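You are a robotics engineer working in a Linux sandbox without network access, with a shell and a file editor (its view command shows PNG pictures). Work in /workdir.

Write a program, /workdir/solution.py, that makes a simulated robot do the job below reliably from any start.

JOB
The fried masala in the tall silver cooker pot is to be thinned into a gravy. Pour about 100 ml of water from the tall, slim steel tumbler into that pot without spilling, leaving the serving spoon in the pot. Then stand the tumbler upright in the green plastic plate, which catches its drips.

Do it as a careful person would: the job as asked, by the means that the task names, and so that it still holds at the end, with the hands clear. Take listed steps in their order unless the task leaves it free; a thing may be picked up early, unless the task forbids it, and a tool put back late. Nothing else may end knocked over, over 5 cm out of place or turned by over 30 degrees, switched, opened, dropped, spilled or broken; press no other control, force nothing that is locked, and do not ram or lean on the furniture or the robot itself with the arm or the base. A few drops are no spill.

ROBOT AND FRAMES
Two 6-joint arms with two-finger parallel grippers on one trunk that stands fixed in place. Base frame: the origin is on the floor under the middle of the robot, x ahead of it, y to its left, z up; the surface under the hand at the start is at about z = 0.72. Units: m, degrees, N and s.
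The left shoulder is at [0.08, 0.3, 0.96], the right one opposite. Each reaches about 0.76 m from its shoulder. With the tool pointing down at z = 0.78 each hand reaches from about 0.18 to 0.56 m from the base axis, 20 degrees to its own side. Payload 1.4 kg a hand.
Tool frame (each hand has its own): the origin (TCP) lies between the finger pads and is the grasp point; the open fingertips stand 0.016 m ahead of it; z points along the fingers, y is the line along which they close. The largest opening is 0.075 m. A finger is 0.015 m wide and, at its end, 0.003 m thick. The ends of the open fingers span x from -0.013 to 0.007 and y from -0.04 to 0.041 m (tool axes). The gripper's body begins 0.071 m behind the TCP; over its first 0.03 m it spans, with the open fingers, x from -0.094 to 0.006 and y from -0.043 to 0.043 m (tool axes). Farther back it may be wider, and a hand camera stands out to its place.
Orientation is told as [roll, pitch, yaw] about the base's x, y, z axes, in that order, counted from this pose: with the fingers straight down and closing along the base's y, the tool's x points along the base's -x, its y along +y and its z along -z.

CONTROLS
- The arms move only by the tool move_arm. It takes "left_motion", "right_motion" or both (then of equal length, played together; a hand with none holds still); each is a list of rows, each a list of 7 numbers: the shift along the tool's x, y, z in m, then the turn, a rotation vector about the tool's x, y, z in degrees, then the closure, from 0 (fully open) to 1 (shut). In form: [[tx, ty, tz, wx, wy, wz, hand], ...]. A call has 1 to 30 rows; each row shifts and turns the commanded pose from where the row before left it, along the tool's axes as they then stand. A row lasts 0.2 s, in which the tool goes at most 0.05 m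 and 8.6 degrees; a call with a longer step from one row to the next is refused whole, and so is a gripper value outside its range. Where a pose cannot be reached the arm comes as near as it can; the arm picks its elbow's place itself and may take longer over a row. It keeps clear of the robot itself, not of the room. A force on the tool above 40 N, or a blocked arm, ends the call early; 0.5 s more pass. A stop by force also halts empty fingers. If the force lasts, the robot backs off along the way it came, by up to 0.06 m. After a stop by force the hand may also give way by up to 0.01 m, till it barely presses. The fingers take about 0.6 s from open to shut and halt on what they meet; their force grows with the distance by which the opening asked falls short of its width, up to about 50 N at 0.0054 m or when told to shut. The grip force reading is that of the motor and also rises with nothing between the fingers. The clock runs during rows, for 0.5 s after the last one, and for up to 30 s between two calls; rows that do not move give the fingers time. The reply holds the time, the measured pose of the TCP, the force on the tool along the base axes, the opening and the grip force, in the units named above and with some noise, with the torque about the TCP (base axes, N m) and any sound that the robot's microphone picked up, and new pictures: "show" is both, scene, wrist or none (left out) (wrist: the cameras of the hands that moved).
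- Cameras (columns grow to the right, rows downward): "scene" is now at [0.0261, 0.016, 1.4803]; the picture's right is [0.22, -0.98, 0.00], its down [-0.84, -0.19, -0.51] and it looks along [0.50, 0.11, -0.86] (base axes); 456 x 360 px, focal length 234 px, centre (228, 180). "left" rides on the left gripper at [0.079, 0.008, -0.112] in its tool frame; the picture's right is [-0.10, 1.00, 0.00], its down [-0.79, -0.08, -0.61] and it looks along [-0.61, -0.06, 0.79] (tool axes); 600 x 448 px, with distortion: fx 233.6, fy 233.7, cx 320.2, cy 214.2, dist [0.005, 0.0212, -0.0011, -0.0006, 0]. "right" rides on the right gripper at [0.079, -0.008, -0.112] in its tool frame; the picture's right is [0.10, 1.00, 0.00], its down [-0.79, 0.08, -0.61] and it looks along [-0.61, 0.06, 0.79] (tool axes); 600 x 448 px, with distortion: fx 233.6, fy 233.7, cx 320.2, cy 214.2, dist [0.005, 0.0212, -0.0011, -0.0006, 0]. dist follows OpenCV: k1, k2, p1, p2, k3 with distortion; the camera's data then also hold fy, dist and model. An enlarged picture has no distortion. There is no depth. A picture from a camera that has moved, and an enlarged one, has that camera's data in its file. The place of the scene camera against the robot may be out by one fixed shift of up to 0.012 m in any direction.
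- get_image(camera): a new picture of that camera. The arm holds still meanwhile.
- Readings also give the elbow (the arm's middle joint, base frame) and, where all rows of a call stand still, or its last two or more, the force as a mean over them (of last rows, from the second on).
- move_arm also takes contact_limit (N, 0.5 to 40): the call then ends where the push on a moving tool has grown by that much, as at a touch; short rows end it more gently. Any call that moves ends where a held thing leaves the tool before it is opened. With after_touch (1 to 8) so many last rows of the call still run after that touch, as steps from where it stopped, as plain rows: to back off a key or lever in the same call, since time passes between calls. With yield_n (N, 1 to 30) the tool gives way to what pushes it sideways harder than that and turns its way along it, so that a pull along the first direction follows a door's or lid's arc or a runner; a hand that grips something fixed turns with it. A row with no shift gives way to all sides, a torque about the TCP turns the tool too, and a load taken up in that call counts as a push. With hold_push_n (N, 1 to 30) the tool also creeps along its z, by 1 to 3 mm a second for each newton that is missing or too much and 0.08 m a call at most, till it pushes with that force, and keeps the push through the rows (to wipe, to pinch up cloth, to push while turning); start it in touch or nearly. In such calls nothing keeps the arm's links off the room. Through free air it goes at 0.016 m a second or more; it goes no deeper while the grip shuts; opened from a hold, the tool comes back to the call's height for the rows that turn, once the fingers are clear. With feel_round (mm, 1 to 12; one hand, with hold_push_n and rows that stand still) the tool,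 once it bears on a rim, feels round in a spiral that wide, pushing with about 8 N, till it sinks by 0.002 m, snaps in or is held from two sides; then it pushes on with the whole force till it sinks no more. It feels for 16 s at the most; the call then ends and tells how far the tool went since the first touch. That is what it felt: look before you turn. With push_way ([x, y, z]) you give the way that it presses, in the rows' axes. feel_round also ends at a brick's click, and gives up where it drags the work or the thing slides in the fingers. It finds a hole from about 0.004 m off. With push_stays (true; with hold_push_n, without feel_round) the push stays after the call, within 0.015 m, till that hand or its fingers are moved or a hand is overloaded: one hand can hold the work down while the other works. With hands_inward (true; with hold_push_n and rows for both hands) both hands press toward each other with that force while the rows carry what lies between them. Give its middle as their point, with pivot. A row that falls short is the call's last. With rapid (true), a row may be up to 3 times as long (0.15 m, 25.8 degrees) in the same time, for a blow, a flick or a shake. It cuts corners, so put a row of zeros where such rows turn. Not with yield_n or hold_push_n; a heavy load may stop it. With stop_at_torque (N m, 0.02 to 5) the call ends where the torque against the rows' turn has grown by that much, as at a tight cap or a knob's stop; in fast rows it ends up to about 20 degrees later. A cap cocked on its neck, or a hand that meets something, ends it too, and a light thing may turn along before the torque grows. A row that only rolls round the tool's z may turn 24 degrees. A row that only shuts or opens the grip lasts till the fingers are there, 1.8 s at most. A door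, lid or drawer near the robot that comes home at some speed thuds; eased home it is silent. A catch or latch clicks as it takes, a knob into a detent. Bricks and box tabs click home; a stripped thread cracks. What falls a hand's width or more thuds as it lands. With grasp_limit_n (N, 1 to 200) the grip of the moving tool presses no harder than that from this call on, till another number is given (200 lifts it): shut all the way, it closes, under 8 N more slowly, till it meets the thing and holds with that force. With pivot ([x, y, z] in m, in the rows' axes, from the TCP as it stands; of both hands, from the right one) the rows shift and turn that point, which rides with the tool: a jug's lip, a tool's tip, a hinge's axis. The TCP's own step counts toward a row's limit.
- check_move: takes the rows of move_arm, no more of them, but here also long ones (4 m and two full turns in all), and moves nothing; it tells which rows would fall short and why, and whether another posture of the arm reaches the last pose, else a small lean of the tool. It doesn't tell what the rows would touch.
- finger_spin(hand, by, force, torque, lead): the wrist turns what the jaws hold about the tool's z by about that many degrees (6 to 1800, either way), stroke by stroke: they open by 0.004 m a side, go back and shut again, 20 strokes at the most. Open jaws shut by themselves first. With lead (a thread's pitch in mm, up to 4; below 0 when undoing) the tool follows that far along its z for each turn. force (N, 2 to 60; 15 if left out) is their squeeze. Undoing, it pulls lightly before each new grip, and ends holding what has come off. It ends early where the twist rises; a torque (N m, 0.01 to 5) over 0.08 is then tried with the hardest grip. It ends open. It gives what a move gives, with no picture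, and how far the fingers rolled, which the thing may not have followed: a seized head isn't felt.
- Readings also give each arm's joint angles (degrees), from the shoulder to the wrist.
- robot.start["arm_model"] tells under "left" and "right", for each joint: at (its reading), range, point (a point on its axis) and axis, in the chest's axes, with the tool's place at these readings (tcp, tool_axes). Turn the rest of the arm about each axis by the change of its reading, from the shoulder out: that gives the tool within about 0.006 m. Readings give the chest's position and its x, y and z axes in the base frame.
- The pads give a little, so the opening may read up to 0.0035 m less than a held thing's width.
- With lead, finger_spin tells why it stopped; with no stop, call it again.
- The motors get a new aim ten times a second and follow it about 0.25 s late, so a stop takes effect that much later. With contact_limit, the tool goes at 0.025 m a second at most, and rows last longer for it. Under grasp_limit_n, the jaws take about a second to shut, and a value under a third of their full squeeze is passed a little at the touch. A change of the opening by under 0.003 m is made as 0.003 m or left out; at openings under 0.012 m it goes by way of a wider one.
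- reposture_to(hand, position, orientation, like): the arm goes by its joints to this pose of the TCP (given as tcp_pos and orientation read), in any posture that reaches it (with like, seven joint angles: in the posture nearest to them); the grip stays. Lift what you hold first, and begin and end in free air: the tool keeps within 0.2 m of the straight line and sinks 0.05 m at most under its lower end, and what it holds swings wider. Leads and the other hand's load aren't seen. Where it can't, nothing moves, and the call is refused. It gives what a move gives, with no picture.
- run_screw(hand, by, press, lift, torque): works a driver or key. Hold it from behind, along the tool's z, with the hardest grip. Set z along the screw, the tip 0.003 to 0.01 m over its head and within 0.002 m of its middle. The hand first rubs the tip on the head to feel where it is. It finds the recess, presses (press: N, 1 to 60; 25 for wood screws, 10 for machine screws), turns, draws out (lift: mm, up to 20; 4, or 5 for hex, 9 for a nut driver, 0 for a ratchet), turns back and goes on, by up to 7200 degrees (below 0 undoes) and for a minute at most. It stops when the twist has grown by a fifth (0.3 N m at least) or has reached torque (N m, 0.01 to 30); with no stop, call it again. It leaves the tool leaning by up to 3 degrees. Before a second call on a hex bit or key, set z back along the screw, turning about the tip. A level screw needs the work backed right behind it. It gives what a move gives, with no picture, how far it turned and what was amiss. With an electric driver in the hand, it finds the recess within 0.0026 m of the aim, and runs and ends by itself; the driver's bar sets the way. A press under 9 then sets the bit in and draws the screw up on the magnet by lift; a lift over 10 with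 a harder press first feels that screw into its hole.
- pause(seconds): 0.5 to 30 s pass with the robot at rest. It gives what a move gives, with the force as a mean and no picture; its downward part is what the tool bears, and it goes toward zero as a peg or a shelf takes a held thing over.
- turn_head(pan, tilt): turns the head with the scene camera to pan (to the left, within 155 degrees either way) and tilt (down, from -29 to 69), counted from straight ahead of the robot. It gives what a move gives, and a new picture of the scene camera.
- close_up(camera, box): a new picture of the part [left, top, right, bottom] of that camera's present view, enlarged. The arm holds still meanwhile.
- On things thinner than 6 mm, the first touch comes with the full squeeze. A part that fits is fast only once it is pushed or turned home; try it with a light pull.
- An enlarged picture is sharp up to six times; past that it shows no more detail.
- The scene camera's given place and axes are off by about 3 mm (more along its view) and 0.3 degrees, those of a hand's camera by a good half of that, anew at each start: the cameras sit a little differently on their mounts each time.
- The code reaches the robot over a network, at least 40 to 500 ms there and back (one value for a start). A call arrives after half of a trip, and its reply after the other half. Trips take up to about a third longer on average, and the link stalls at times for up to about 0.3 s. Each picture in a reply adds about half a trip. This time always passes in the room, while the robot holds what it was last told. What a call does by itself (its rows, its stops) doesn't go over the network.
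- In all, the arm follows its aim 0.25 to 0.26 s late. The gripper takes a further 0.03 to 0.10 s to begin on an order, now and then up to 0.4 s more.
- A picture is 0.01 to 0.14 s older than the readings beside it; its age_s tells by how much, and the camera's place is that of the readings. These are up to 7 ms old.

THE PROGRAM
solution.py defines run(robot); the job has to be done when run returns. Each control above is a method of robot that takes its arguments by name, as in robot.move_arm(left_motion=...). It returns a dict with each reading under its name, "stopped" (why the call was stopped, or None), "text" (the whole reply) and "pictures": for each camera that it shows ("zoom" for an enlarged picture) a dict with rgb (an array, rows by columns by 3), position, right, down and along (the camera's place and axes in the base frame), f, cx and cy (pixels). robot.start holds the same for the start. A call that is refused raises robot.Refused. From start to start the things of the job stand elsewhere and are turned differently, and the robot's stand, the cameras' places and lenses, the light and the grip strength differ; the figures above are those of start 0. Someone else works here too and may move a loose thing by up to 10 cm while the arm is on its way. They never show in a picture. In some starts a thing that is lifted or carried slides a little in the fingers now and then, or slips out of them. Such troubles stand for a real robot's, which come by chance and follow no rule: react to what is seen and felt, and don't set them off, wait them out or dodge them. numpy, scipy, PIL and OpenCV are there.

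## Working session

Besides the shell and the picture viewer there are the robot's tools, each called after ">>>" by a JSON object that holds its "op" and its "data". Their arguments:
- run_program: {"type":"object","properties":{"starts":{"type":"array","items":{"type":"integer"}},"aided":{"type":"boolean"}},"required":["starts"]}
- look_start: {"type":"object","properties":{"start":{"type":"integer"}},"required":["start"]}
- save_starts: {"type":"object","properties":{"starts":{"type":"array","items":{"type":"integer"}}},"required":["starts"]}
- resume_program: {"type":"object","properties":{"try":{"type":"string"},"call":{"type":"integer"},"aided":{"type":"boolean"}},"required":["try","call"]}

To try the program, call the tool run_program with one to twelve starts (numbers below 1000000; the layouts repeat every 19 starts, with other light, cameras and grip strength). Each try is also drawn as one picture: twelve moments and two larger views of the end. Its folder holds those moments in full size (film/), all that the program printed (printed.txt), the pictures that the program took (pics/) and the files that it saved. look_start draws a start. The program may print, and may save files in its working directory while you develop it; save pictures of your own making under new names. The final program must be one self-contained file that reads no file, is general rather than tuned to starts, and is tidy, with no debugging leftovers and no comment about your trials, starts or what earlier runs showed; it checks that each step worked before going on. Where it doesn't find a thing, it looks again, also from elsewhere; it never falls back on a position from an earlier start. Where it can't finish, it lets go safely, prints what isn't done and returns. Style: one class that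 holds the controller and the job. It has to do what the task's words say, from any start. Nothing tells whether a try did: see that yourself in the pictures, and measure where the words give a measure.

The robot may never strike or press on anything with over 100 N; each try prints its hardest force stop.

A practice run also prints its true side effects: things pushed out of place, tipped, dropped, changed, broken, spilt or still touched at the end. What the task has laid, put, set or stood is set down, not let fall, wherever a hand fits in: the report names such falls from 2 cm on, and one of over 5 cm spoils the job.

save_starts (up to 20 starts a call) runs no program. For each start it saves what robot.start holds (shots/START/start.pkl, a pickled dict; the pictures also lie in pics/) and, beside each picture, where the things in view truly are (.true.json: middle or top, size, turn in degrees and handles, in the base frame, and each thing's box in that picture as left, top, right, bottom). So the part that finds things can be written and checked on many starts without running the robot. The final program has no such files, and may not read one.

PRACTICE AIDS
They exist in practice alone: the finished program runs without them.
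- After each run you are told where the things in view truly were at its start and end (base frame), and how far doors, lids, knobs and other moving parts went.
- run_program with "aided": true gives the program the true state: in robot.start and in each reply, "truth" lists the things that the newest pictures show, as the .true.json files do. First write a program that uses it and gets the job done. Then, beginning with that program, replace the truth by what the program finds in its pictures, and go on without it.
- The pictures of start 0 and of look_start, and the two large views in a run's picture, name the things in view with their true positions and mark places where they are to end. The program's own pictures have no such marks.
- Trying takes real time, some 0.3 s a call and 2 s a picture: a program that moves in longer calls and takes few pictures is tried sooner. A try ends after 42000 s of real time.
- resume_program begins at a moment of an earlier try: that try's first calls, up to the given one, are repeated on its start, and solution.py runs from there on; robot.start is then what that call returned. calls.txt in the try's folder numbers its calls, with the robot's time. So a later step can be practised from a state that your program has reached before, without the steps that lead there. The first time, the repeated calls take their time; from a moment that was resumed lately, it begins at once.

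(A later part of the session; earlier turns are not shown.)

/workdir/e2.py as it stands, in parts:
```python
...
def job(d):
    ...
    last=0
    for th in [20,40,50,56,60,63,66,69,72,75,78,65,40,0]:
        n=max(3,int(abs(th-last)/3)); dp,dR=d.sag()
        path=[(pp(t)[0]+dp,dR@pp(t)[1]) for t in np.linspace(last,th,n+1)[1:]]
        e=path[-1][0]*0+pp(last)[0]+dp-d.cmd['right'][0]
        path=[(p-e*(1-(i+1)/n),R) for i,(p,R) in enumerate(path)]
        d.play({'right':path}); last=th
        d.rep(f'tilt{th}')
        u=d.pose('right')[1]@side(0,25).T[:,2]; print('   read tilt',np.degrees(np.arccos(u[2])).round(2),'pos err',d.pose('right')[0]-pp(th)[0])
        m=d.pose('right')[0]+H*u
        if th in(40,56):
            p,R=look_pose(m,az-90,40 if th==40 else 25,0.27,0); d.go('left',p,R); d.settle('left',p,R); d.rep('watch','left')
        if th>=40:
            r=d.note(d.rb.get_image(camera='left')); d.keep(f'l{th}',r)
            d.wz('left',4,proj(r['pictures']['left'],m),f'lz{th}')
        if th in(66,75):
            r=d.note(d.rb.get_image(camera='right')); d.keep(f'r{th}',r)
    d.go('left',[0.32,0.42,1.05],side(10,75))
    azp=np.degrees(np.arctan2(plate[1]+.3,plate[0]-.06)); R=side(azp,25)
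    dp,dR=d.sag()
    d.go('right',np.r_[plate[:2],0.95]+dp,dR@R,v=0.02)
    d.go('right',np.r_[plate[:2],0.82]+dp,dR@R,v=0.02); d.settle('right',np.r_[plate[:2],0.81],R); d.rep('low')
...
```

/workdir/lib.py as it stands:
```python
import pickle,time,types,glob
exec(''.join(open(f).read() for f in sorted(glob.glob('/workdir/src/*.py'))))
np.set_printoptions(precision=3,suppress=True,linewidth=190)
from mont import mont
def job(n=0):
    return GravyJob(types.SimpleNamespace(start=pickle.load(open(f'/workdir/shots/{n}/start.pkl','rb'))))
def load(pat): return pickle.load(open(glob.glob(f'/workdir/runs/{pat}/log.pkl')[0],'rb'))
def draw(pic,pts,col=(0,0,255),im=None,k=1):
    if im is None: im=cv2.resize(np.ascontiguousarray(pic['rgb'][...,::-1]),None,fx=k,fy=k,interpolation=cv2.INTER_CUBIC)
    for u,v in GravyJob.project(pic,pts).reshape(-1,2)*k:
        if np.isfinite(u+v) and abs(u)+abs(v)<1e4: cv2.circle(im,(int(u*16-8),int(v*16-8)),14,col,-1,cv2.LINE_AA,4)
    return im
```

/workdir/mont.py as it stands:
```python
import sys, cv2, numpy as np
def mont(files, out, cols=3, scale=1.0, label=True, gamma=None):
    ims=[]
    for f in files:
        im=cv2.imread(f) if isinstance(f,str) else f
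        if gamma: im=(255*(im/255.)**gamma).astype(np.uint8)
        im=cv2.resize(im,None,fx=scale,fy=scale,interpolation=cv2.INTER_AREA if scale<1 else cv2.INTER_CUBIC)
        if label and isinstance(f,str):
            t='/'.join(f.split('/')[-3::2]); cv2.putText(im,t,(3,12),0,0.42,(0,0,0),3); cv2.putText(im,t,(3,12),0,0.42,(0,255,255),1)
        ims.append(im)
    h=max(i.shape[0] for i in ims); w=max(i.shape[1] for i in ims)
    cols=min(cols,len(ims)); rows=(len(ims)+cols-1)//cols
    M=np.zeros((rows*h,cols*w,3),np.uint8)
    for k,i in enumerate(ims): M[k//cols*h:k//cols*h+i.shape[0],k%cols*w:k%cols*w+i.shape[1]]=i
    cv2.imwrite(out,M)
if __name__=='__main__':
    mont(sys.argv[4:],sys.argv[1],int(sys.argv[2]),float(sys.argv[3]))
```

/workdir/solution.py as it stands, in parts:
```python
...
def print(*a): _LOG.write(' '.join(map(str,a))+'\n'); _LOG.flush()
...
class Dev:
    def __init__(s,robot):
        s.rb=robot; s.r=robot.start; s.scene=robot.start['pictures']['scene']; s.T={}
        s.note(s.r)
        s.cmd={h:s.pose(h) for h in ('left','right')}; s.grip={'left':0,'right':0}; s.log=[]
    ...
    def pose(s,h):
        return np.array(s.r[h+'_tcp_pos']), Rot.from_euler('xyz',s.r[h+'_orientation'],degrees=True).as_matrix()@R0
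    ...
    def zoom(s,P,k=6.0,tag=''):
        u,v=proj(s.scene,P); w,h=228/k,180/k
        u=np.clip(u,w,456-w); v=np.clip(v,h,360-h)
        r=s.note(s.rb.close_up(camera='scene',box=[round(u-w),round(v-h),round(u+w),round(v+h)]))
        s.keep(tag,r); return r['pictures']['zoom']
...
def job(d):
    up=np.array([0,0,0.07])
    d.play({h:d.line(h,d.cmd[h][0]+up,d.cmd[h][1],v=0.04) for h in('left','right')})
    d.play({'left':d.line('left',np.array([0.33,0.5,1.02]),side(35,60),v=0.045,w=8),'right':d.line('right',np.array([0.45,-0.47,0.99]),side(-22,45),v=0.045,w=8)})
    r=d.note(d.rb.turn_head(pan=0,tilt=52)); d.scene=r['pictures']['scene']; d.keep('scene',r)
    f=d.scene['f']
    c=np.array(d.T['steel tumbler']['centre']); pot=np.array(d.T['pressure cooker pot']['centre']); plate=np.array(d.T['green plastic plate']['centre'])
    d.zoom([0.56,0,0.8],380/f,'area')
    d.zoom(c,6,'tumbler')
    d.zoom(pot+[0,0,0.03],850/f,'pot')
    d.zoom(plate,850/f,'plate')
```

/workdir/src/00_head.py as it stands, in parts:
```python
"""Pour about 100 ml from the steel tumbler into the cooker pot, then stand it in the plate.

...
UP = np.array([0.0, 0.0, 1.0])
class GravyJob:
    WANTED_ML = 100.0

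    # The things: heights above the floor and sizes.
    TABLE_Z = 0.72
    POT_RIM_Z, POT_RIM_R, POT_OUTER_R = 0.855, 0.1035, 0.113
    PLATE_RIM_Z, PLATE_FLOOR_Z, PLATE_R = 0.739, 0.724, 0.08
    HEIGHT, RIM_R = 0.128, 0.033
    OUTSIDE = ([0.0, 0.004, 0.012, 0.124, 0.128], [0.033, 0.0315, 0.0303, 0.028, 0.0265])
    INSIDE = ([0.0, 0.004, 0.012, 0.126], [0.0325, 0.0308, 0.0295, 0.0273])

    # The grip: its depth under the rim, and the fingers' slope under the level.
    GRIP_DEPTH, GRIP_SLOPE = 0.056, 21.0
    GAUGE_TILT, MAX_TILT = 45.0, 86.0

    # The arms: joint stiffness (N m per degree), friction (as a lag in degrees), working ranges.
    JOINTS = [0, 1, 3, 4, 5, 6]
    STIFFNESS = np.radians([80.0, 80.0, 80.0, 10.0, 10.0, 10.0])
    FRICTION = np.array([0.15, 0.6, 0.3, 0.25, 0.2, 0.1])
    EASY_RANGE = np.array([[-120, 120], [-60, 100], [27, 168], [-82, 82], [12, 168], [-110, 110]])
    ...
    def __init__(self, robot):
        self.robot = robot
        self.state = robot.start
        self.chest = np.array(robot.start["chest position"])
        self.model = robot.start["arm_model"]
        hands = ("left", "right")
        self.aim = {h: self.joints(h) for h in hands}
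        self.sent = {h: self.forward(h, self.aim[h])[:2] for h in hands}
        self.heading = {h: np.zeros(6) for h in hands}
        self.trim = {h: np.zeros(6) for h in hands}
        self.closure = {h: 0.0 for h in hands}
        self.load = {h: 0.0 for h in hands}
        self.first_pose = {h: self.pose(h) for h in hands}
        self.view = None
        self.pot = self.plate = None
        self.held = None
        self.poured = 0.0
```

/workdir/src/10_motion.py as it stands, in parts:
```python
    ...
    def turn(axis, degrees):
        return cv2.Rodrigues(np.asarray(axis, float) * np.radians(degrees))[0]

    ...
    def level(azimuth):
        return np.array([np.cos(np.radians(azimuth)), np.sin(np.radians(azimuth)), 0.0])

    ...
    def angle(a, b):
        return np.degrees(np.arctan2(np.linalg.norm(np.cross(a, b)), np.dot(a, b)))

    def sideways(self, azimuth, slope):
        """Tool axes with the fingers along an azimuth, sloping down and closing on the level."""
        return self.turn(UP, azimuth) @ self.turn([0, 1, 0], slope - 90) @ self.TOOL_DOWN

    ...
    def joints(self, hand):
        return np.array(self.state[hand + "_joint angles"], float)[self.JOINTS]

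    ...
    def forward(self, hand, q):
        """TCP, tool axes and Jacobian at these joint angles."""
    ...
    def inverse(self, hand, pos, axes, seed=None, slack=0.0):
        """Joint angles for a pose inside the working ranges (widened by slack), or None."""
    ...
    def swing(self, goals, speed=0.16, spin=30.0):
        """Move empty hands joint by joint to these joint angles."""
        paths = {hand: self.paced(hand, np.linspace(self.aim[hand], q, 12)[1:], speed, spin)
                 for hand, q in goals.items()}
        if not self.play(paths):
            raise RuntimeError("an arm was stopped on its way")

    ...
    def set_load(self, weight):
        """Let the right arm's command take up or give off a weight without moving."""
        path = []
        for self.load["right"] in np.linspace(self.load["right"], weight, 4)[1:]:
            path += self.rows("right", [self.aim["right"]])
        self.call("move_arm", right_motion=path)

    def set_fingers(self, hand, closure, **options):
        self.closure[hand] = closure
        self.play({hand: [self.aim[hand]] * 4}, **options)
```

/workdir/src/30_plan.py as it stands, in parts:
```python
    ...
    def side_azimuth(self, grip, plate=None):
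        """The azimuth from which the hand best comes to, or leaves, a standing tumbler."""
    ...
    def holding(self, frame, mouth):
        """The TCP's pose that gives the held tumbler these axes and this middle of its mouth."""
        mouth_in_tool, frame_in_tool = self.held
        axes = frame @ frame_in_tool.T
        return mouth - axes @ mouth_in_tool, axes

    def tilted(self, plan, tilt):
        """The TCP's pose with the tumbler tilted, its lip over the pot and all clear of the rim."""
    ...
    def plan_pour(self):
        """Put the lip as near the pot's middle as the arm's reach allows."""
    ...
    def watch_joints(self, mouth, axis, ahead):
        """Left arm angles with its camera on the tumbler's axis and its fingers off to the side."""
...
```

```bash
cd /workdir; cat > src/50_job.py <<'EOF'

    # ------------------------------------------------------------------- the job

    def parked(self, hand):
        """Joint angles that leave the head camera a clear view of the table."""
        if hand == "left":
            return self.inverse(hand, np.array([0.33, 0.5, 1.02]), self.sideways(35, 60))
        return self.inverse(hand, np.array([0.45, -0.47, 0.99]), self.sideways(-22, 45))

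    def park(self):
        poses = {hand: self.pose(hand) for hand in self.aim}
        self.swing({hand: self.inverse(hand, pos + 0.07 * UP, axes, slack=6)
                    for hand, (pos, axes) in poses.items()})
        self.swing({hand: self.parked(hand) for hand in poses})
        self.turn_head(*self.HEAD_VIEWS[0])

    def turn_head(self, pan, tilt):
        self.view = self.call("turn_head", pan=pan, tilt=tilt)["pictures"]["scene"]

    def find(self, name, last=None):
        """A thing's middle: sought about its last place, then all over the table in other views."""
        if last is not None:
            place = self.search(name, last - self.shift, (0.125, 0.125))
            if place is not None:
                return place + self.shift
        for k, view in enumerate(self.HEAD_VIEWS):
            if k:
                self.turn_head(*view)
            place = self.search(name, *self.WORK_AREA)
            if place is not None:
                break
        if k:
            self.turn_head(*self.HEAD_VIEWS[0])
        if place is None:
            raise RuntimeError(f"the {name} was not found")
        return place + self.shift

    def grip_pose(self, mouth, azimuth, back=0.0):
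        pos = mouth - self.GRIP_DEPTH * UP - back * self.level(azimuth)
        return pos, self.sideways(azimuth, self.GRIP_SLOPE) @ self.skew.T

    def sight_standing(self, mouth, spread):
        """Where the right camera has the standing tumbler's mouth; its axis levels the hand."""
        picture = self.call("get_image", camera="right")["pictures"]["right"]
        pos, axes = self.pose("right")
        unskew = axes @ self.skew.T @ axes.T
        seen, axis, worth = self.fit_outline(picture, pos + unskew @ (mouth - pos), unskew @ UP, spread)
        if worth < 0.33:
            raise RuntimeError("the hand's camera does not show the tumbler where it was")
        if spread > 0.005:
            self.skew = Rotation.align_vectors([axes.T @ UP], [axes.T @ axis])[0].as_matrix()
        return pos + axes @ self.skew @ axes.T @ (seen - pos)

    def sight_held(self, spread):
        """Measure how the tumbler sits in the fingers."""
        picture = self.call("get_image", camera="right")["pictures"]["right"]
        pos, axes = self.pose("right")
        seen_axes = axes @ self.skew.T
        mouth, frame = self.held
        seen, axis, worth = self.fit_outline(picture, pos + seen_axes @ mouth, seen_axes @ frame[:, 2], spread)
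        if worth > 0.33:
            lean = Rotation.align_vectors([seen_axes.T @ axis], [frame[:, 2]])[0].as_matrix()
            self.held = seen_axes.T @ (seen - pos), lean @ frame

    def gripping(self):
        return 0.05 < self.state["right_gripper_width"] < 0.069

    def take_tumbler(self):
        self.shift = np.zeros(2)
        self.pot, self.plate = self.find("pot"), self.find("plate")
        place = self.find("tumbler")
        mouth = np.r_[place, self.TABLE_Z + self.HEIGHT]
        azimuth = self.side_azimuth(mouth - self.GRIP_DEPTH * UP, self.plate)
        pos, axes = self.grip_pose(mouth, azimuth, 0.075)
        self.swing({"right": self.inverse("right", pos + 0.13 * UP, axes, slack=6)})
        self.glide("right", [(pos + 0.01 * UP, axes)])
        for back, spread in ((0.05, 0.014), (0.025, 0.006), (0.0, 0.004)):
            self.settle("right")
            mouth = self.sight_standing(mouth, spread)
            self.glide("right", [self.grip_pose(mouth, azimuth, back)], speed=0.04)
        self.settle("right")
        mouth = self.sight_standing(mouth, 0.003)
        self.shift = mouth[:2] - place
        self.pot, self.plate = self.pot + self.shift, self.plate + self.shift
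        self.base_z = mouth[2] - self.HEIGHT
        self.set_fingers("right", 1.0, grasp_limit_n=40)
        if not self.gripping():
            raise RuntimeError("the fingers did not close on the tumbler")
        pos, axes = self.pose("right")
        self.held = axes.T @ (mouth - pos), axes.T @ self.turn(UP, azimuth)
        self.set_load(self.EMPTY_WEIGHT + 1.55)
        pos, axes = self.forward("right", self.aim["right"])[:2]
        self.glide("right", [(pos + 0.035 * UP, axes)], speed=0.04)
        self.sight_held(0.004)
        self.glide("right", [(np.r_[pos[:2], 0.965], axes)])
EOF
python3 - <<'EOF'
s=open('/workdir/src/00_head.py').read()
s=s.replace('''    # The grip:''','''    EMPTY_WEIGHT = 0.75

    # The head camera: pan and tilt of its views; middle and half size of the area searched.
    HEAD_VIEWS = ((0, 52), (14, 58), (-16, 50))
    WORK_AREA = ((0.56, 0.0), (0.26, 0.46))

    # The grip:''').replace('''0.0295, 0.0273])

    EMPTY''','''0.0295, 0.0273])
    EMPTY''')
s=s.replace('''        self.held = None
''','''        self.shift, self.skew = np.zeros(2), np.eye(3)
        self.held = None
''')
open('/workdir/src/00_head.py','w').write(s)
EOF
cat > dev.py <<'EOF'

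import pickle, traceback
np.set_printoptions(precision=4, suppress=True, linewidth=190)
_LOG = open('dev.txt', 'w')
def say(*a): _LOG.write(' '.join(map(str, a)) + '\n'); _LOG.flush()
class Logged(GravyJob):
    def __init__(s, robot):
        super().__init__(robot); s.log = []; s.tag = ''; s.T = {}
    def call(s, name, **kw):
        import sys
        r = super().call(name, **kw)
        for t in r.get('truth') or []: s.T[t['name']] = t
        if r.get('stopped'): say('STOPPED', r['stopped'])
        if name == 'move_arm':
            extra = [l for l in r['text'].split('\n') if not l.startswith(('left_', 'right_', 'chest', 'head', 'time', 'left joints', 'right joints'))]
            if extra: say('   text:', extra)
        if r.get('pictures'):
            f = sys._getframe(1); names = []
            while f and len(names) < 4: names.append(f.f_code.co_name); f = f.f_back
            s.log.append(dict(tag=s.tag, via=names, cam=kw.get('camera'), pics=r['pictures'], truth=r.get('truth'), held=s.held, skew=s.skew,
                              read={k: v for k, v in s.state.items() if k not in ('pictures', 'truth', 'arm_model')}))
        return r
    def rep(s, tag, h='right'):
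        p, R = s.pose(h); pa, Ra = s.forward(h, s.aim[h])[:2]
        say(f"{tag} t={s.state['time']} p={p} err={(1000*(p-pa)).round(1)} rot={Rotation.from_matrix(R@Ra.T).as_rotvec(degrees=True).round(1)} dq={(s.joints(h)-s.aim[h]).round(2)} q={s.joints(h).round()} w={s.state[h+'_gripper_width']}")
    def glide(s, hand, *a, **k):
        super().glide(hand, *a, **k); s.rep('  glide', hand)
    def settle(s, hand, *a, **k):
        super().settle(hand, *a, **k); s.rep('  settle', hand)
    def search(s, name, middle, reach):
        r = super().search(name, middle, reach); say('search', name, np.round(middle, 3), r); return r
    def fit_outline(s, pic, mouth, axis, spread):
        m, u, w = super().fit_outline(pic, mouth, axis, spread); p, R = s.pose('right')
        s.log[-1]['fit'] = (mouth, axis, spread, m, u, w)
        t = s.T.get('steel tumbler', {})
        say('outline d', ((m - mouth) * 1000).round(1), 'lean', np.degrees(u - axis).round(1), 'score', round(w, 2), 'tool', (R.T @ (m - p) * 1000).round(1), 'mouth', m, 'true', t.get('centre'), t.get('tilt'))
        return m, u, w
    def save(s): pickle.dump(s.log, open('log.pkl', 'wb'))
EOF
cat > e4.py <<'EOF'

def run(robot):
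    J = Logged(robot)
    try: job(J)
    except Exception: say(traceback.format_exc()); print(traceback.format_exc()[-300:])
    finally: J.save()
def job(J):
    J.park(); J.rep('park')
    J.take_tumbler(); say('shift', J.shift, 'skew', Rotation.from_matrix(J.skew).as_rotvec(degrees=True), 'held', J.held[0], 'base_z', J.base_z)
    J.pot = J.find('pot', J.pot)
    plan = J.plan_pour(); say(plan)
    J.glide('right', [J.tilted(plan, t) for t in (0, 15, 30, 45)]); J.settle('right')
    def mouth():
        p, R = J.pose('right'); return p + R @ J.held[0], R @ J.held[1][:, 2]
    J.closure['left'] = 1.0
    J.swing({'left': J.watch_joints(*mouth(), J.level(plan['azimuth']))}); J.settle('left')
    def gauge(tag):
        J.tag = tag; J.call('pause', seconds=2)
        J.zoom('left', mouth()[0], 0.06); say(tag, 'read tilt', J.angle(mouth()[1], UP), J.T.get('steel tumbler'))
    J.tag = 'whole'; J.call('get_image', camera='left'); J.call('get_image', camera='scene'); J.call('get_image', camera='right')
    gauge('g0')
    for k, top in enumerate((70, 76)):
        J.glide('right', [J.tilted(plan, t) for t in (52, 60, 63)], spin=15)
        J.glide('right', [J.tilted(plan, t) for t in (66, top)], spin=4)
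        J.call('pause', seconds=3); J.tag = f'top{k}'; J.call('get_image', camera='scene'); say('top', J.angle(mouth()[1], UP), J.T.get('steel tumbler'))
        J.load['right'] -= 0.45
        J.glide('right', [J.tilted(plan, t) for t in (66, 60, 52, 45)], spin=15); J.settle('right')
        gauge(f'g{k+1}')
    J.swing({'left': J.parked('left')})
    J.glide('right', [J.tilted(plan, t) for t in (30, 15, 0)])
    J.tag = 'plate'; J.plate = J.find('plate', J.plate)
    m = np.r_[J.plate, J.base_z + 0.004 + J.HEIGHT]
    az = J.side_azimuth(m - J.GRIP_DEPTH * UP)
    p, R = J.holding(J.turn(UP, az), m)
    J.glide('right', [(np.r_[p[:2], 0.965], R), (p + 0.04 * UP, R)]); J.settle('right')
    J.sight_held(0.004); J.find('plate', J.plate)
    p, R = J.holding(J.turn(UP, az), m)
    J.glide('right', [(p + 0.012 * UP, R)], speed=0.03)
    for k in range(7):
        J.glide('right', [(p + (0.008 - 0.004 * k) * UP, R)], speed=0.02)
    J.tag = 'down'; J.call('get_image', camera='right'); say(J.T.get('steel tumbler'))
    J.aim['right'] = J.joints('right'); J.heading['right'][:] = 0; J.set_load(0.0); J.rep('unloaded')
    J.set_fingers('right', 0.0); J.rep('open')
    J.call('get_image', camera='right'); say(J.T.get('steel tumbler'))
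    p, R = J.forward('right', J.aim['right'])[:2]
    J.glide('right', [(p - 0.07 * J.level(az) + 0.01 * UP, R), (p - 0.07 * J.level(az) + 0.13 * UP, R)], speed=0.06)
    J.swing({'right': J.parked('right')})
    J.tag = 'end'; J.zoom('scene', np.r_[J.plate, 0.8], 0.12)
EOF
cat src/*.py dev.py e4.py > solution.py; python3 -m pyflakes solution.py 2>&1 | head
```

```text
python3.13: No module named pyflakes
```

>>> {"op": "run_program", "data": {"starts": [0,3], "aided": true}}

```text
start 0: the program ran to its end; ended at 49 s after 30 calls; force stops 0; side effects: steel tumbler is still touched; picture: runs/007_start0/film.png
truly, at the start (base frame, m): steel tumbler middle [0.542, 0.008, 0.784], turned 51.0 degrees; pressure cooker pot middle [0.58, 0.25, 0.788], turned 90.0 degrees; green plastic plate middle [0.539, -0.197, 0.729], turned -37.0 degrees; steel serving spoon middle [0.597, 0.282, 0.812], turned 61.0 degrees; eggshell half middle [0.729, 0.109, 0.732], turned -150.0 degrees; aluminium cover plate middle [0.808, -0.265, 0.801], turned -90.0 degrees; eggshell half middle [0.776, 0.189, 0.732], turned 110.0 degrees; eggshell half middle [0.763, 0.143, 0.732], turned 160.0 degrees; black iron pot middle [0.808, -0.265, 0.764], turned -90.0 degrees; spent match middle [0.725, 0.06, 0.721], turned -35.0 degrees
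truly, at the end (base frame, m): steel tumbler middle [0.541, 0.01, 0.955], turned 52.0 degrees; pressure cooker pot middle [0.58, 0.25, 0.788], turned 90.0 degrees; green plastic plate middle [0.539, -0.197, 0.729], turned -37.0 degrees; blue jar lid middle [0.798, 0.061, 0.838], turned -90.0 degrees; spent match middle [0.725, 0.06, 0.721], turned -35.0 degrees; steel serving spoon middle [0.597, 0.282, 0.812], turned 61.0 degrees; eggshell half middle [0.729, 0.109, 0.732], turned -150.0 degrees; turmeric jar middle [0.798, 0.061, 0.781], turned -90.0 degrees; soya chunk middle [0.769, -0.082, 0.728], turned -171.0 degrees; eggshell half middle [0.763, 0.143, 0.732], turned 160.0 degrees; open soya chunk packet middle [0.785, -0.096, 0.734]; soya chunk middle [0.789, -0.104, 0.728], turned 108.0 degrees; soya chunk middle [0.807, -0.102, 0.729], turned 11.0 degrees; eggshell half middle [0.776, 0.189, 0.732], turned 110.0 degrees; soya chunk middle [0.821, -0.085, 0.728], turned -47.0 degrees; eggshell half middle [0.823, 0.124, 0.732], turned 60.0 degrees
truly, parts that move: power key slides from 0 (shut) to 2 (open) mm: -0 at the start, -0 to -0 on the way, -0 at the end
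^^^^^^^
  File "solution.py", line 629, in glide
    super().glide(hand, *a, **k); s.rep('  glide', hand)
    ~~~~~~~~~~~~~^^^^^^^^^^^^^^^
  File "solution.py", line 209, in glide
    raise RuntimeError(f"a pose is out of the {hand} arm's reach")
RuntimeError: a pose is out of the right arm's reach

start 3: the program ran to its end; ended at 140 s after 81 calls; force stops 0; side effects: none; picture: runs/007_start3/film.png
truly, at the start (base frame, m): steel tumbler middle [0.523, -0.022, 0.784], turned -20.0 degrees; pressure cooker pot middle [0.58, 0.2, 0.788], turned 90.0 degrees; green plastic plate middle [0.56, -0.178, 0.729], turned -167.0 degrees; steel serving spoon middle [0.597, 0.232, 0.812], turned 61.0 degrees; aluminium cover plate middle [0.808, -0.315, 0.801], turned -90.0 degrees; matchbox middle [0.772, 0.428, 0.727], turned -42.0 degrees; black iron pot middle [0.808, -0.315, 0.764], turned -90.0 degrees; soya chunk middle [0.769, -0.132, 0.728], turned -171.0 degrees; eggshell half middle [0.729, 0.059, 0.732], turned -150.0 degrees; eggshell half middle [0.776, 0.139, 0.732], turned 110.0 degrees; soya chunk middle [0.789, -0.154, 0.728], turned 108.0 degrees; open soya chunk packet middle [0.785, -0.146, 0.734]; eggshell half middle [0.763, 0.093, 0.732], turned 160.0 degrees
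truly, at the end (base frame, m): steel tumbler middle [0.565, -0.173, 0.788], turned -36.0 degrees; pressure cooker pot middle [0.58, 0.2, 0.788], turned 90.0 degrees; green plastic plate middle [0.56, -0.178, 0.729], turned -167.0 degrees; aluminium cover plate middle [0.808, -0.315, 0.801], turned -90.0 degrees; steel mixing bowl middle [0.78, -0.62, 0.751], turned -90.0 degrees
truly, parts that move: black gas knob turns from 0 (shut) to 160 (open) degrees: 0 at the start, 0 to 0 on the way, 0 at the end; plus key slides from 0 (shut) to 2 (open) mm: -0 at the start, -0 to -0 on the way, -0 at the end; power key slides from 0 (shut) to 2 (open) mm: -0 at the start, -0 to -0 on the way, -0 at the end; minus key slides from 0 (shut) to 2 (open) mm: -0 at the start, -0 to -0 on the way, -0 at the end
```

```bash
cd /workdir; tail -n 32 runs/007_start0/dev.txt | cut -c1-230; echo; cat runs/007_start3/dev.txt | cut -c1-260
```

```text
  glide t=19.5 p=[ 0.4775 -0.0322  0.8005] err=[-0.3 -0.8 -1.5] rot=[-0.3  0.4 -0.2] dq=[-0.02 -0.03 -0.09  0.63  0.21  0.  ] q=[ 33.  40. 131. -59.  90.   0.] w=0.0749
  settle t=20.9 p=[ 0.4782 -0.0305  0.803 ] err=[0.4 0.9 1. ] rot=[ 0.1 -0.1  0.1] dq=[ 0.08 -0.03 -0.19  0.13 -0.09  0.  ] q=[ 33.  40. 131. -60.  90.   0.] w=0.0749
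outline d [ 9.7  4.6 -4. ] lean [-1.   2.3 -0.1] score 0.63 tool [-68.5  -2.1  64.6] mouth [0.5506 0.0137 0.844 ] true [0.542, 0.008, 0.784] 0
  glide t=24.4 p=[ 0.5103 -0.013   0.7912] err=[1.  2.  2.7] rot=[ 0.9 -0.6  0.5] dq=[-0.19  0.12 -0.02 -1.1  -0.76  0.27] q=[ 33.  46. 121. -57.  90.  -2.] w=0.0749
  settle t=25.8 p=[ 0.5089 -0.0158  0.7875] err=[-0.4 -0.8 -1. ] rot=[-0.2  0.1 -0.2] dq=[ 0.11  0.12 -0.02  0.1   0.24 -0.03] q=[ 33.  46. 121. -56.  91.  -2.] w=0.0749
outline d [-1.9 -1.1  1.4] lean [-1.6 -0.9 -0. ] score 0.68 tool [-72.    0.6  24.1] mouth [0.5484 0.0133 0.8454] true [0.542, 0.008, 0.784] 0
  glide t=28.9 p=[ 0.529  -0.003   0.7869] err=[-1.  -1.4 -1.4] rot=[-0.7  0.3 -0.1] dq=[ 0.07 -0.11  0.11  0.64  0.34 -0.3 ] q=[ 33.  50. 115. -54.  92.  -3.] w=0.0749
  settle t=30.3 p=[ 0.5294 -0.0008  0.7884] err=[-0.6  0.8  0.1] rot=[-0.  -0.2  0.2] dq=[ 0.17  0.09  0.01 -0.26  0.04 -0.1 ] q=[ 33.  50. 115. -55.  91.  -2.] w=0.0749
outline d [-0.   0.1  1.1] lean [-0.6 -0.5 -0. ] score 0.65 tool [-62.1  -1.2   3.2] mouth [0.5485 0.0133 0.8459] true [0.542, 0.008, 0.784] 0
  glide t=33.4 p=[0.551  0.0136 0.7932] err=[-0.   1.6  3.9] rot=[ 0.1 -0.5  0.2] dq=[ 0.17 -0.39  0.11 -0.18  0.04 -0.1 ] q=[ 33.  52. 108. -50.  91.  -2.] w=0.0749
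  settle t=36.1 p=[0.5505 0.0133 0.7887] err=[-0.5  1.3 -0.6] rot=[-0.   0.   0.1] dq=[ 0.17  0.11 -0.09  0.02  0.04  0.  ] q=[ 33.  53. 107. -50.  91.  -2.] w=0.0749
outline d [-0.7 -0.4  0.3] lean [-0.6 -0.5 -0. ] score 0.57 tool [-52.8  -1.4 -21.4] mouth [0.5478 0.0129 0.8456] true [0.542, 0.008, 0.784] 0
  glide t=43.4 p=[0.5512 0.0142 0.8223] err=[ 0.2  2.2 -2. ] rot=[ 0.3 -0.1  0.1] dq=[ 0.17  0.64 -0.33 -0.56  0.04  0.3 ] q=[ 33.  47. 108. -46.  91.  -2.] w=0.0612
outline d [0.1 1.1 1.4] lean [-0.8 -0.2 -0. ] score 0.59 tool [-54.1  -0.6 -21.3] mouth [0.5485 0.0145 0.8804] true [0.542, 0.01, 0.817] 0
  glide t=47.3 p=[0.5506 0.0127 0.9603] err=[-0.4  0.7 -4.7] rot=[0.1 0.3 0.1] dq=[ 0.07  0.55  0.23 -0.53 -0.16  0.2 ] q=[ 33.  28. 102. -20.  91.  -2.] w=0.0612
shift [0.0095 0.0025] skew [-1.0034  1.4245  2.3527] held [-0.0545 -0.0032 -0.0199] base_z 0.7176457196884484
search pot [0.577 0.255] [0.5777 0.2547]
{'azimuth': np.float64(51.57992361545725), 'twist': 10, 'back': array([-0., -0.]), 'offset': array([-0.0188, -0.0373])}
Traceback (most recent call last):
  File "solution.py", line 644, in run
    try: job(J)
         ~~~^^^
  File "solution.py", line 652, in job
    J.glide('right', [J.tilted(plan, t) for t in (0, 15, 30, 45)]); J.settle('right')
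    ~~~~~~~^^^^^^^^^^^^^^^^^^^^^^^^^^^^^^^^^^^^^^^^^^^^^^^^^^^^^^^
  File "solution.py", line 629, in glide
    super().glide(hand, *a, **k); s.rep('  glide', hand)
    ~~~~~~~~~~~~~^^^^^^^^^^^^^^^
  File "solution.py", line 209, in glide
    raise RuntimeError(f"a pose is out of the {hand} arm's reach")
RuntimeError: a pose is out of the right arm's reach


park t=6.0 p=[ 0.4496 -0.4696  0.9902] err=[-0.4  0.4  0.2] rot=[0.1 0.1 0.1] dq=[ 0.05  0.02 -0.1   0.16 -0.02  0.08] q=[-24.   4. 108.  24.  89.  -1.] w=0.0749
search pot [0.56 0.  ] [0.5847 0.1914]
search plate [0.56 0.  ] [ 0.5647 -0.1872]
search tumbler [0.56 0.  ] [ 0.5289 -0.0315]
  glide t=16.3 p=[ 0.4621 -0.0709  0.8005] err=[-1.7 -2.2 -1.5] rot=[-0.4  0.5 -0.3] dq=[-0.11 -0.27  0.27  0.69  0.19 -0.  ] q=[ 30.  37. 139. -64.  90.   0.] w=0.0749
  settle t=18.7 p=[ 0.4643 -0.0674  0.803 ] err=[0.5 1.3 1. ] rot=[ 0.3 -0.4  0.5] dq=[-0.11  0.13 -0.03 -0.61 -0.61 -0.1 ] q=[ 30.  38. 139. -66.  89.  -0.] w=0.0749
outline d [-0.8  6.5 -7.1] lean [-0.1 -0.9 -0. ] score 0.6 tool [-62.3   4.5  58.4] mouth [ 0.5281 -0.025   0.8409] true [0.523, -0.022, 0.784] 0
  glide t=21.5 p=[ 0.4849 -0.0479  0.7852] err=[0.1 1.4 1. ] rot=[-0.3 -0.5  0.3] dq=[ 0.15 -0.    0.02 -0.34  0.06 -0.59] q=[ 31.  44. 131. -65.  91.   0.] w=0.0749
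  settle t=23.8 p=[ 0.4842 -0.0486  0.7832] err=[-0.6  0.7 -1. ] rot=[-0.1 -0.1  0.1] dq=[ 0.15  0.2  -0.08 -0.14 -0.04 -0.09] q=[ 31.  44. 131. -65.  90.   1.] w=0.0749
outline d [-0.9  2.8  1.2] lean [-0.7 -0.3 -0. ] score 0.63 tool [-72.4   1.8  26.6] mouth [ 0.5272 -0.0225  0.8418] true [0.523, -0.022, 0.784] 0
  glide t=26.5 p=[ 0.5069 -0.0334  0.7849] err=[0.7 0.4 0.2] rot=[ 0.  -0.   0.3] dq=[-0.14  0.09 -0.21  0.2  -0.34 -0.1 ] q=[ 31.  47. 124. -61.  91.   1.] w=0.0749
  settle t=26.5 p=[ 0.5069 -0.0334  0.7849] err=[0.7 0.4 0.2] rot=[ 0.  -0.   0.3] dq=[-0.14  0.09 -0.21  0.2  -0.34 -0.1 ] q=[ 31.  47. 124. -61.  91.   1.] w=0.0749
outline d [-0.6  0.   0.8] lean [ 0.1 -0.1 -0. ] score 0.61 tool [-61.3   0.2   1.9] mouth [ 0.5266 -0.0225  0.842 ] true [0.523, -0.022, 0.784] 0
  glide t=29.2 p=[ 0.5276 -0.0201  0.7867] err=[0.3 1.3 1.2] rot=[-0.  -0.   0.3] dq=[-0.01 -0.16 -0.21  0.34 -0.21 -0.09] q=[ 31.  49. 118. -57.  91.   1.] w=0.0749
  settle t=29.2 p=[ 0.5276 -0.0201  0.7867] err=[0.3 1.3 1.2] rot=[-0.  -0.   0.3] dq=[-0.01 -0.16 -0.21  0.34 -0.21 -0.09] q=[ 31.  49. 118. -57.  91.   1.] w=0.0749
outline d [-0.3 -0.3  0.3] lean [0.6 0.2 0. ] score 0.55 tool [-51.   -1.1 -21. ] mouth [ 0.5263 -0.0228  0.8418] true [0.523, -0.022, 0.784] 0
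  glide t=35.5 p=[ 0.5286 -0.0208  0.8189] err=[ 1.3  0.6 -1.6] rot=[0.1 0.  0.2] dq=[-0.11  0.47 -0.37 -0.12 -0.21  0.01] q=[ 31.  43. 119. -52.  91.   1.] w=0.0614
outline d [-0.1  0.2  1.6] lean [0.2 0.1 0. ] score 0.52 tool [-52.7  -0.4 -22.2] mouth [ 0.5265 -0.0232  0.876 ] true [0.522, -0.022, 0.816] 0
  glide t=38.9 p=[ 0.5264 -0.0207  0.9621] err=[-0.9  0.7 -2.9] rot=[-0.1  0.3  0.2] dq=[ 0.09  0.23  0.18 -0.03 -0.21  0.01] q=[ 31.  20. 112. -22.  91.   1.] w=0.0614
shift [-0.0019  0.0098] skew [ 0.2317  1.1879 -0.5826] held [-0.0531  0.0003 -0.0211] base_z 0.7138459329930142
search pot [0.585 0.191] [0.5846 0.192 ]
{'azimuth': np.float64(48.829748930017956), 'twist': 15, 'back': array([-0., -0.]), 'offset': array([-0.0061, -0.0225])}
  glide t=45.5 p=[0.624  0.139  0.9414] err=[-1.4 -0.2 -7.6] rot=[ 0.1  1.2 -0.1] dq=[-0.11  0.31  0.3   0.16 -0.31  0.79] q=[ 39.  63.  43.  10.  84. -49.] w=0.0614
  settle t=47.9 p=[0.6262 0.1403 0.9582] err=[0.8 1.1 9.2] rot=[ 0.6 -1.1  0.1] dq=[-0.01 -0.69  0.2  -0.74  0.09 -0.21] q=[ 39.  62.  43.   9.  85. -50.] w=0.0614
  settle t=53.6 p=[0.5992 0.2353 1.1062] err=[-0.1 -0.6  0.6] rot=[-0.1  0.1 -0.2] dq=[ 0.04  0.34 -0.61  0.41 -0.22  0.01] q=[-10.  38.  54.  41.  37.  61.] w=0.0
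g0 read tilt 45.44911154699366 {'name': 'steel tumbler', 'centre': [0.625, 0.135, 0.955], 'size': [0.066, 0.063, 0.128], 'yaw': 22.0, 'tilt': 46, 'foot_top_z': [0.878, 1.031]}
  glide t=60.5 p=[0.6283 0.1397 0.9511] err=[ 1.1  2.1 14.9] rot=[ 0.9 -1.1  0.1] dq=[ 0.1  -0.74 -0.85  0.11  0.02 -0.04] q=[ 42.  61.  51.  -1.  94. -66.] w=0.0614
  glide t=63.9 p=[0.6288 0.1382 0.9409] err=[ 2.2  0.1 16. ] rot=[ 1.2 -0.9 -0.1] dq=[-0.09 -1.07 -0.45  0.06 -0.03  0.21] q=[ 43.  62.  54.  -7.  98. -72.] w=0.0614
top 69.97124545605391 {'name': 'steel tumbler', 'centre': [0.629, 0.132, 0.941], 'size': [0.066, 0.063, 0.128], 'yaw': 34.0, 'tilt': 71, 'foot_top_z': [0.877, 1.005]}
  glide t=71.2 p=[0.6265 0.1402 0.9544] err=[1.1 1.  5.4] rot=[ 0.  -0.8 -0.1] dq=[ 0.09 -0.09 -0.6  -0.04  0.39 -0.41] q=[ 39.  62.  42.   9.  85. -51.] w=0.0614
  settle t=73.5 p=[0.6257 0.1385 0.9498] err=[ 0.3 -0.7  0.8] rot=[ 0.2  0.1 -0.1] dq=[-0.11 -0.19  0.2  -0.04 -0.11  0.19] q=[ 39.  62.  43.   9.  85. -50.] w=0.0614
g1 read tilt 44.80377443050002 {'name': 'steel tumbler', 'centre': [0.623, 0.135, 0.946], 'size': [0.066, 0.063, 0.128], 'yaw': 22.0, 'tilt': 46, 'foot_top_z': [0.869, 1.023]}
  glide t=79.3 p=[0.6259 0.1358 0.9352] err=[-1.3 -1.8 -1. ] rot=[ 0.4  0.6 -0.1] dq=[-0.1  -0.64  1.15 -0.39 -0.28  0.66] q=[ 42.  61.  53.  -2.  94. -65.] w=0.0614
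  glide t=84.8 p=[0.6245 0.1376 0.9272] err=[-1.  -1.5  4.7] rot=[ 0.6  0.2 -0.1] dq=[-0.11 -0.99  0.99 -0.13 -0.25  0.51] q=[ 44.  62.  58. -11. 100. -77.] w=0.0614
top 75.47819414372223 {'name': 'steel tumbler', 'centre': [0.625, 0.131, 0.928], 'size': [0.066, 0.063, 0.128], 'yaw': 38.0, 'tilt': 76, 'foot_top_z': [0.869, 0.987]}
  glide t=92.7 p=[0.623  0.1379 0.9399] err=[-2.4 -1.3 -9.1] rot=[-0.8  0.7 -0.2] dq=[ 0.19 -0.09  1.3  -0.24  0.49 -0.01] q=[ 40.  62.  44.   9.  85. -50.] w=0.0614
  settle t=95.1 p=[0.6269 0.1367 0.9462] err=[ 1.5 -2.5 -2.8] rot=[ 0.  -0.1 -0.2] dq=[-0.21 -0.09  0.8  -0.74 -0.01 -0.11] q=[ 39.  62.  43.   9.  85. -50.] w=0.0614
g2 read tilt 45.142259551686195 {'name': 'steel tumbler', 'centre': [0.625, 0.133, 0.943], 'size': [0.066, 0.063, 0.128], 'yaw': 22.0, 'tilt': 46, 'foot_top_z': [0.866, 1.02]}
  glide t=106.2 p=[0.6038 0.157  0.9514] err=[ 1.7 -2.6  3.5] rot=[ 0.1 -0.7  0.1] dq=[-0.29 -0.88  1.16 -0.76 -0.1  -0.41] q=[ 34.  66.  35.  10.  62. -10.] w=0.0614
search plate [ 0.565 -0.187] [ 0.5639 -0.1858]
  glide t=113.3 p=[ 0.5639 -0.1794  0.8315] err=[-0.  -4.3  2.8] rot=[-0.2 -0.6 -0.1] dq=[-0.51 -0.49  0.56 -0.58 -0.15 -0.48] q=[ 13.  37. 127. -55.  89.   0.] w=0.0614
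  settle t=114.6 p=[ 0.5646 -0.175   0.8286] err=[ 0.7  0.1 -0.1] rot=[ 0.1 -0.1 -0.1] dq=[-0.01  0.11 -0.14 -0.08  0.05  0.12] q=[ 14.  38. 126. -54.  90.   1.] w=0.0614
outline d [-0.3  0.1  0.4] lean [-0.5 -0.1 -0. ] score 0.59 tool [-53.   -0.1 -22.6] mouth [ 0.5612 -0.1767  0.8861] true [0.558, -0.177, 0.827] 0
search plate [ 0.564 -0.186] [ 0.5637 -0.1858]
  glide t=118.4 p=[ 0.5632 -0.1738  0.8002] err=[-0.5  1.6 -0.1] rot=[ 0.1 -0.   0. ] dq=[ 0.23  0.02  0.06 -0.13  0.2   0.09] q=[ 14.  43. 125. -59.  90.   1.] w=0.0614
  glide t=119.5 p=[ 0.5627 -0.1737  0.7951] err=[-1.   1.7 -1.2] rot=[0.  0.2 0. ] dq=[ 0.23  0.17 -0.01 -0.02  0.2   0.09] q=[ 14.  44. 125. -59.  90.   1.] w=0.0614
  glide t=120.7 p=[ 0.562  -0.1738  0.7906] err=[-1.7  1.6 -1.7] rot=[0.  0.3 0. ] dq=[ 0.23  0.12  0.15 -0.03  0.2   0.09] q=[ 14.  45. 125. -60.  90.   1.] w=0.0614
  glide t=121.8 p=[ 0.5642 -0.1742  0.7897] err=[0.5 1.2 1.4] rot=[ 0.1 -0.1 -0.1] dq=[ 0.13 -0.13 -0.08  0.06  0.1   0.09] q=[ 14.  46. 125. -61.  90.   1.] w=0.0614
  glide t=123.0 p=[ 0.5675 -0.1736  0.7899] err=[3.8 1.8 5.6] rot=[ 0.3 -1.1 -0.1] dq=[ 0.13 -0.19 -0.39 -0.57  0.1   0.09] q=[ 14.  46. 124. -62.  90.   1.] w=0.0614
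  glide t=124.2 p=[ 0.5684 -0.1732  0.79  ] err=[4.7 2.2 9.7] rot=[ 0.5 -1.8 -0.1] dq=[ 0.13 -0.55 -0.2  -1.11  0.2   0.09] q=[ 14.  47. 124. -63.  90.   1.] w=0.0614
  glide t=125.4 p=[ 0.5709 -0.1719  0.7895] err=[ 7.2  3.5 13.2] rot=[ 0.8 -2.7 -0. ] dq=[ 0.23 -0.42 -0.48 -1.86  0.2   0.19] q=[ 14.  48. 124. -64.  90.   1.] w=0.0614
  glide t=126.6 p=[ 0.5728 -0.1707  0.7892] err=[ 9.1  4.7 16.9] rot=[ 1.  -3.4 -0. ] dq=[ 0.33 -0.58 -0.55 -2.52  0.3   0.19] q=[ 14.  49. 124. -66.  90.   1.] w=0.0614
{'name': 'steel tumbler', 'centre': [0.565, -0.173, 0.788], 'size': [0.066, 0.063, 0.128], 'yaw': -36.0, 'tilt': 0, 'foot_top_z': [0.724, 0.852]}
unloaded t=128.5 p=[ 0.573  -0.1709  0.7897] err=[-0.2 -0.2 -0.1] rot=[ 0.1  0.  -0. ] dq=[-0.1  0.   0.   0.  -0.1  0.1] q=[ 14.  49. 124. -66.  90.   1.] w=0.0614
open t=130.3 p=[ 0.5729 -0.1705  0.7897] err=[-0.3  0.2 -0.1] rot=[ 0.1  0.  -0. ] dq=[ 0.   0.   0.  -0.1  0.   0.1] q=[ 14.  49. 124. -66.  90.   1.] w=0.0749
{'name': 'steel tumbler', 'centre': [0.565, -0.173, 0.788], 'size': [0.066, 0.063, 0.128], 'yaw': -36.0, 'tilt': 0, 'foot_top_z': [0.724, 0.852]}
  glide t=136.1 p=[ 0.5064 -0.1866  0.9219] err=[1.2 0.8 2.1] rot=[ 0.3 -0.4  0.1] dq=[-0.03  0.05 -0.17 -0.27 -0.13  0.19] q=[ 14.  12. 140. -46.  90.   1.] w=0.0749
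```

View /workdir/runs/007_start3/film.png

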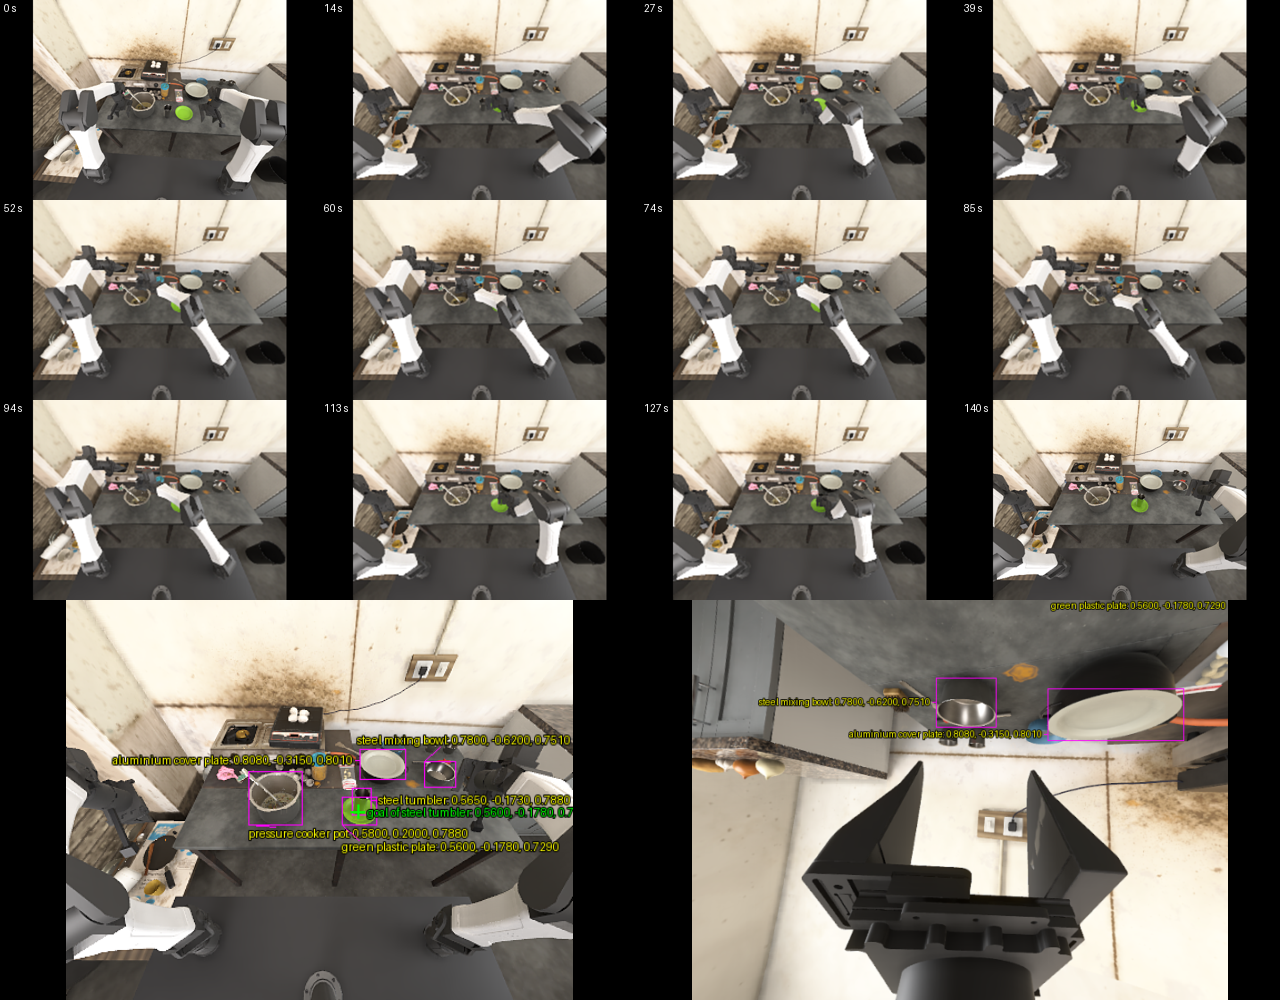

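```bash
cd /workdir; cat > t7.py <<'EOF'
from lib import *
import sys
L=load(sys.argv[1]); ims=[]
for e in L:
    if e['tag'][:1]=='g' or e['tag'] in('whole','top0','top1','end'):
        for k,p in e['pics'].items():
            if e['tag']=='g2' and e['cam']!='left': continue
            ims.append(p['rgb'][...,::-1]); print(e['tag'],k,p['f'])
mont(ims,'/tmp/m.png',3,1.0)
EOF
python3 t7.py 007_start3
```

```text
whole left 233.6
whole scene 175.3
whole right 233.6
g0 zoom 684.7
top0 scene 175.3
g1 zoom 702.2
top1 scene 175.3
g2 zoom 711.3
end zoom 1052.0
```

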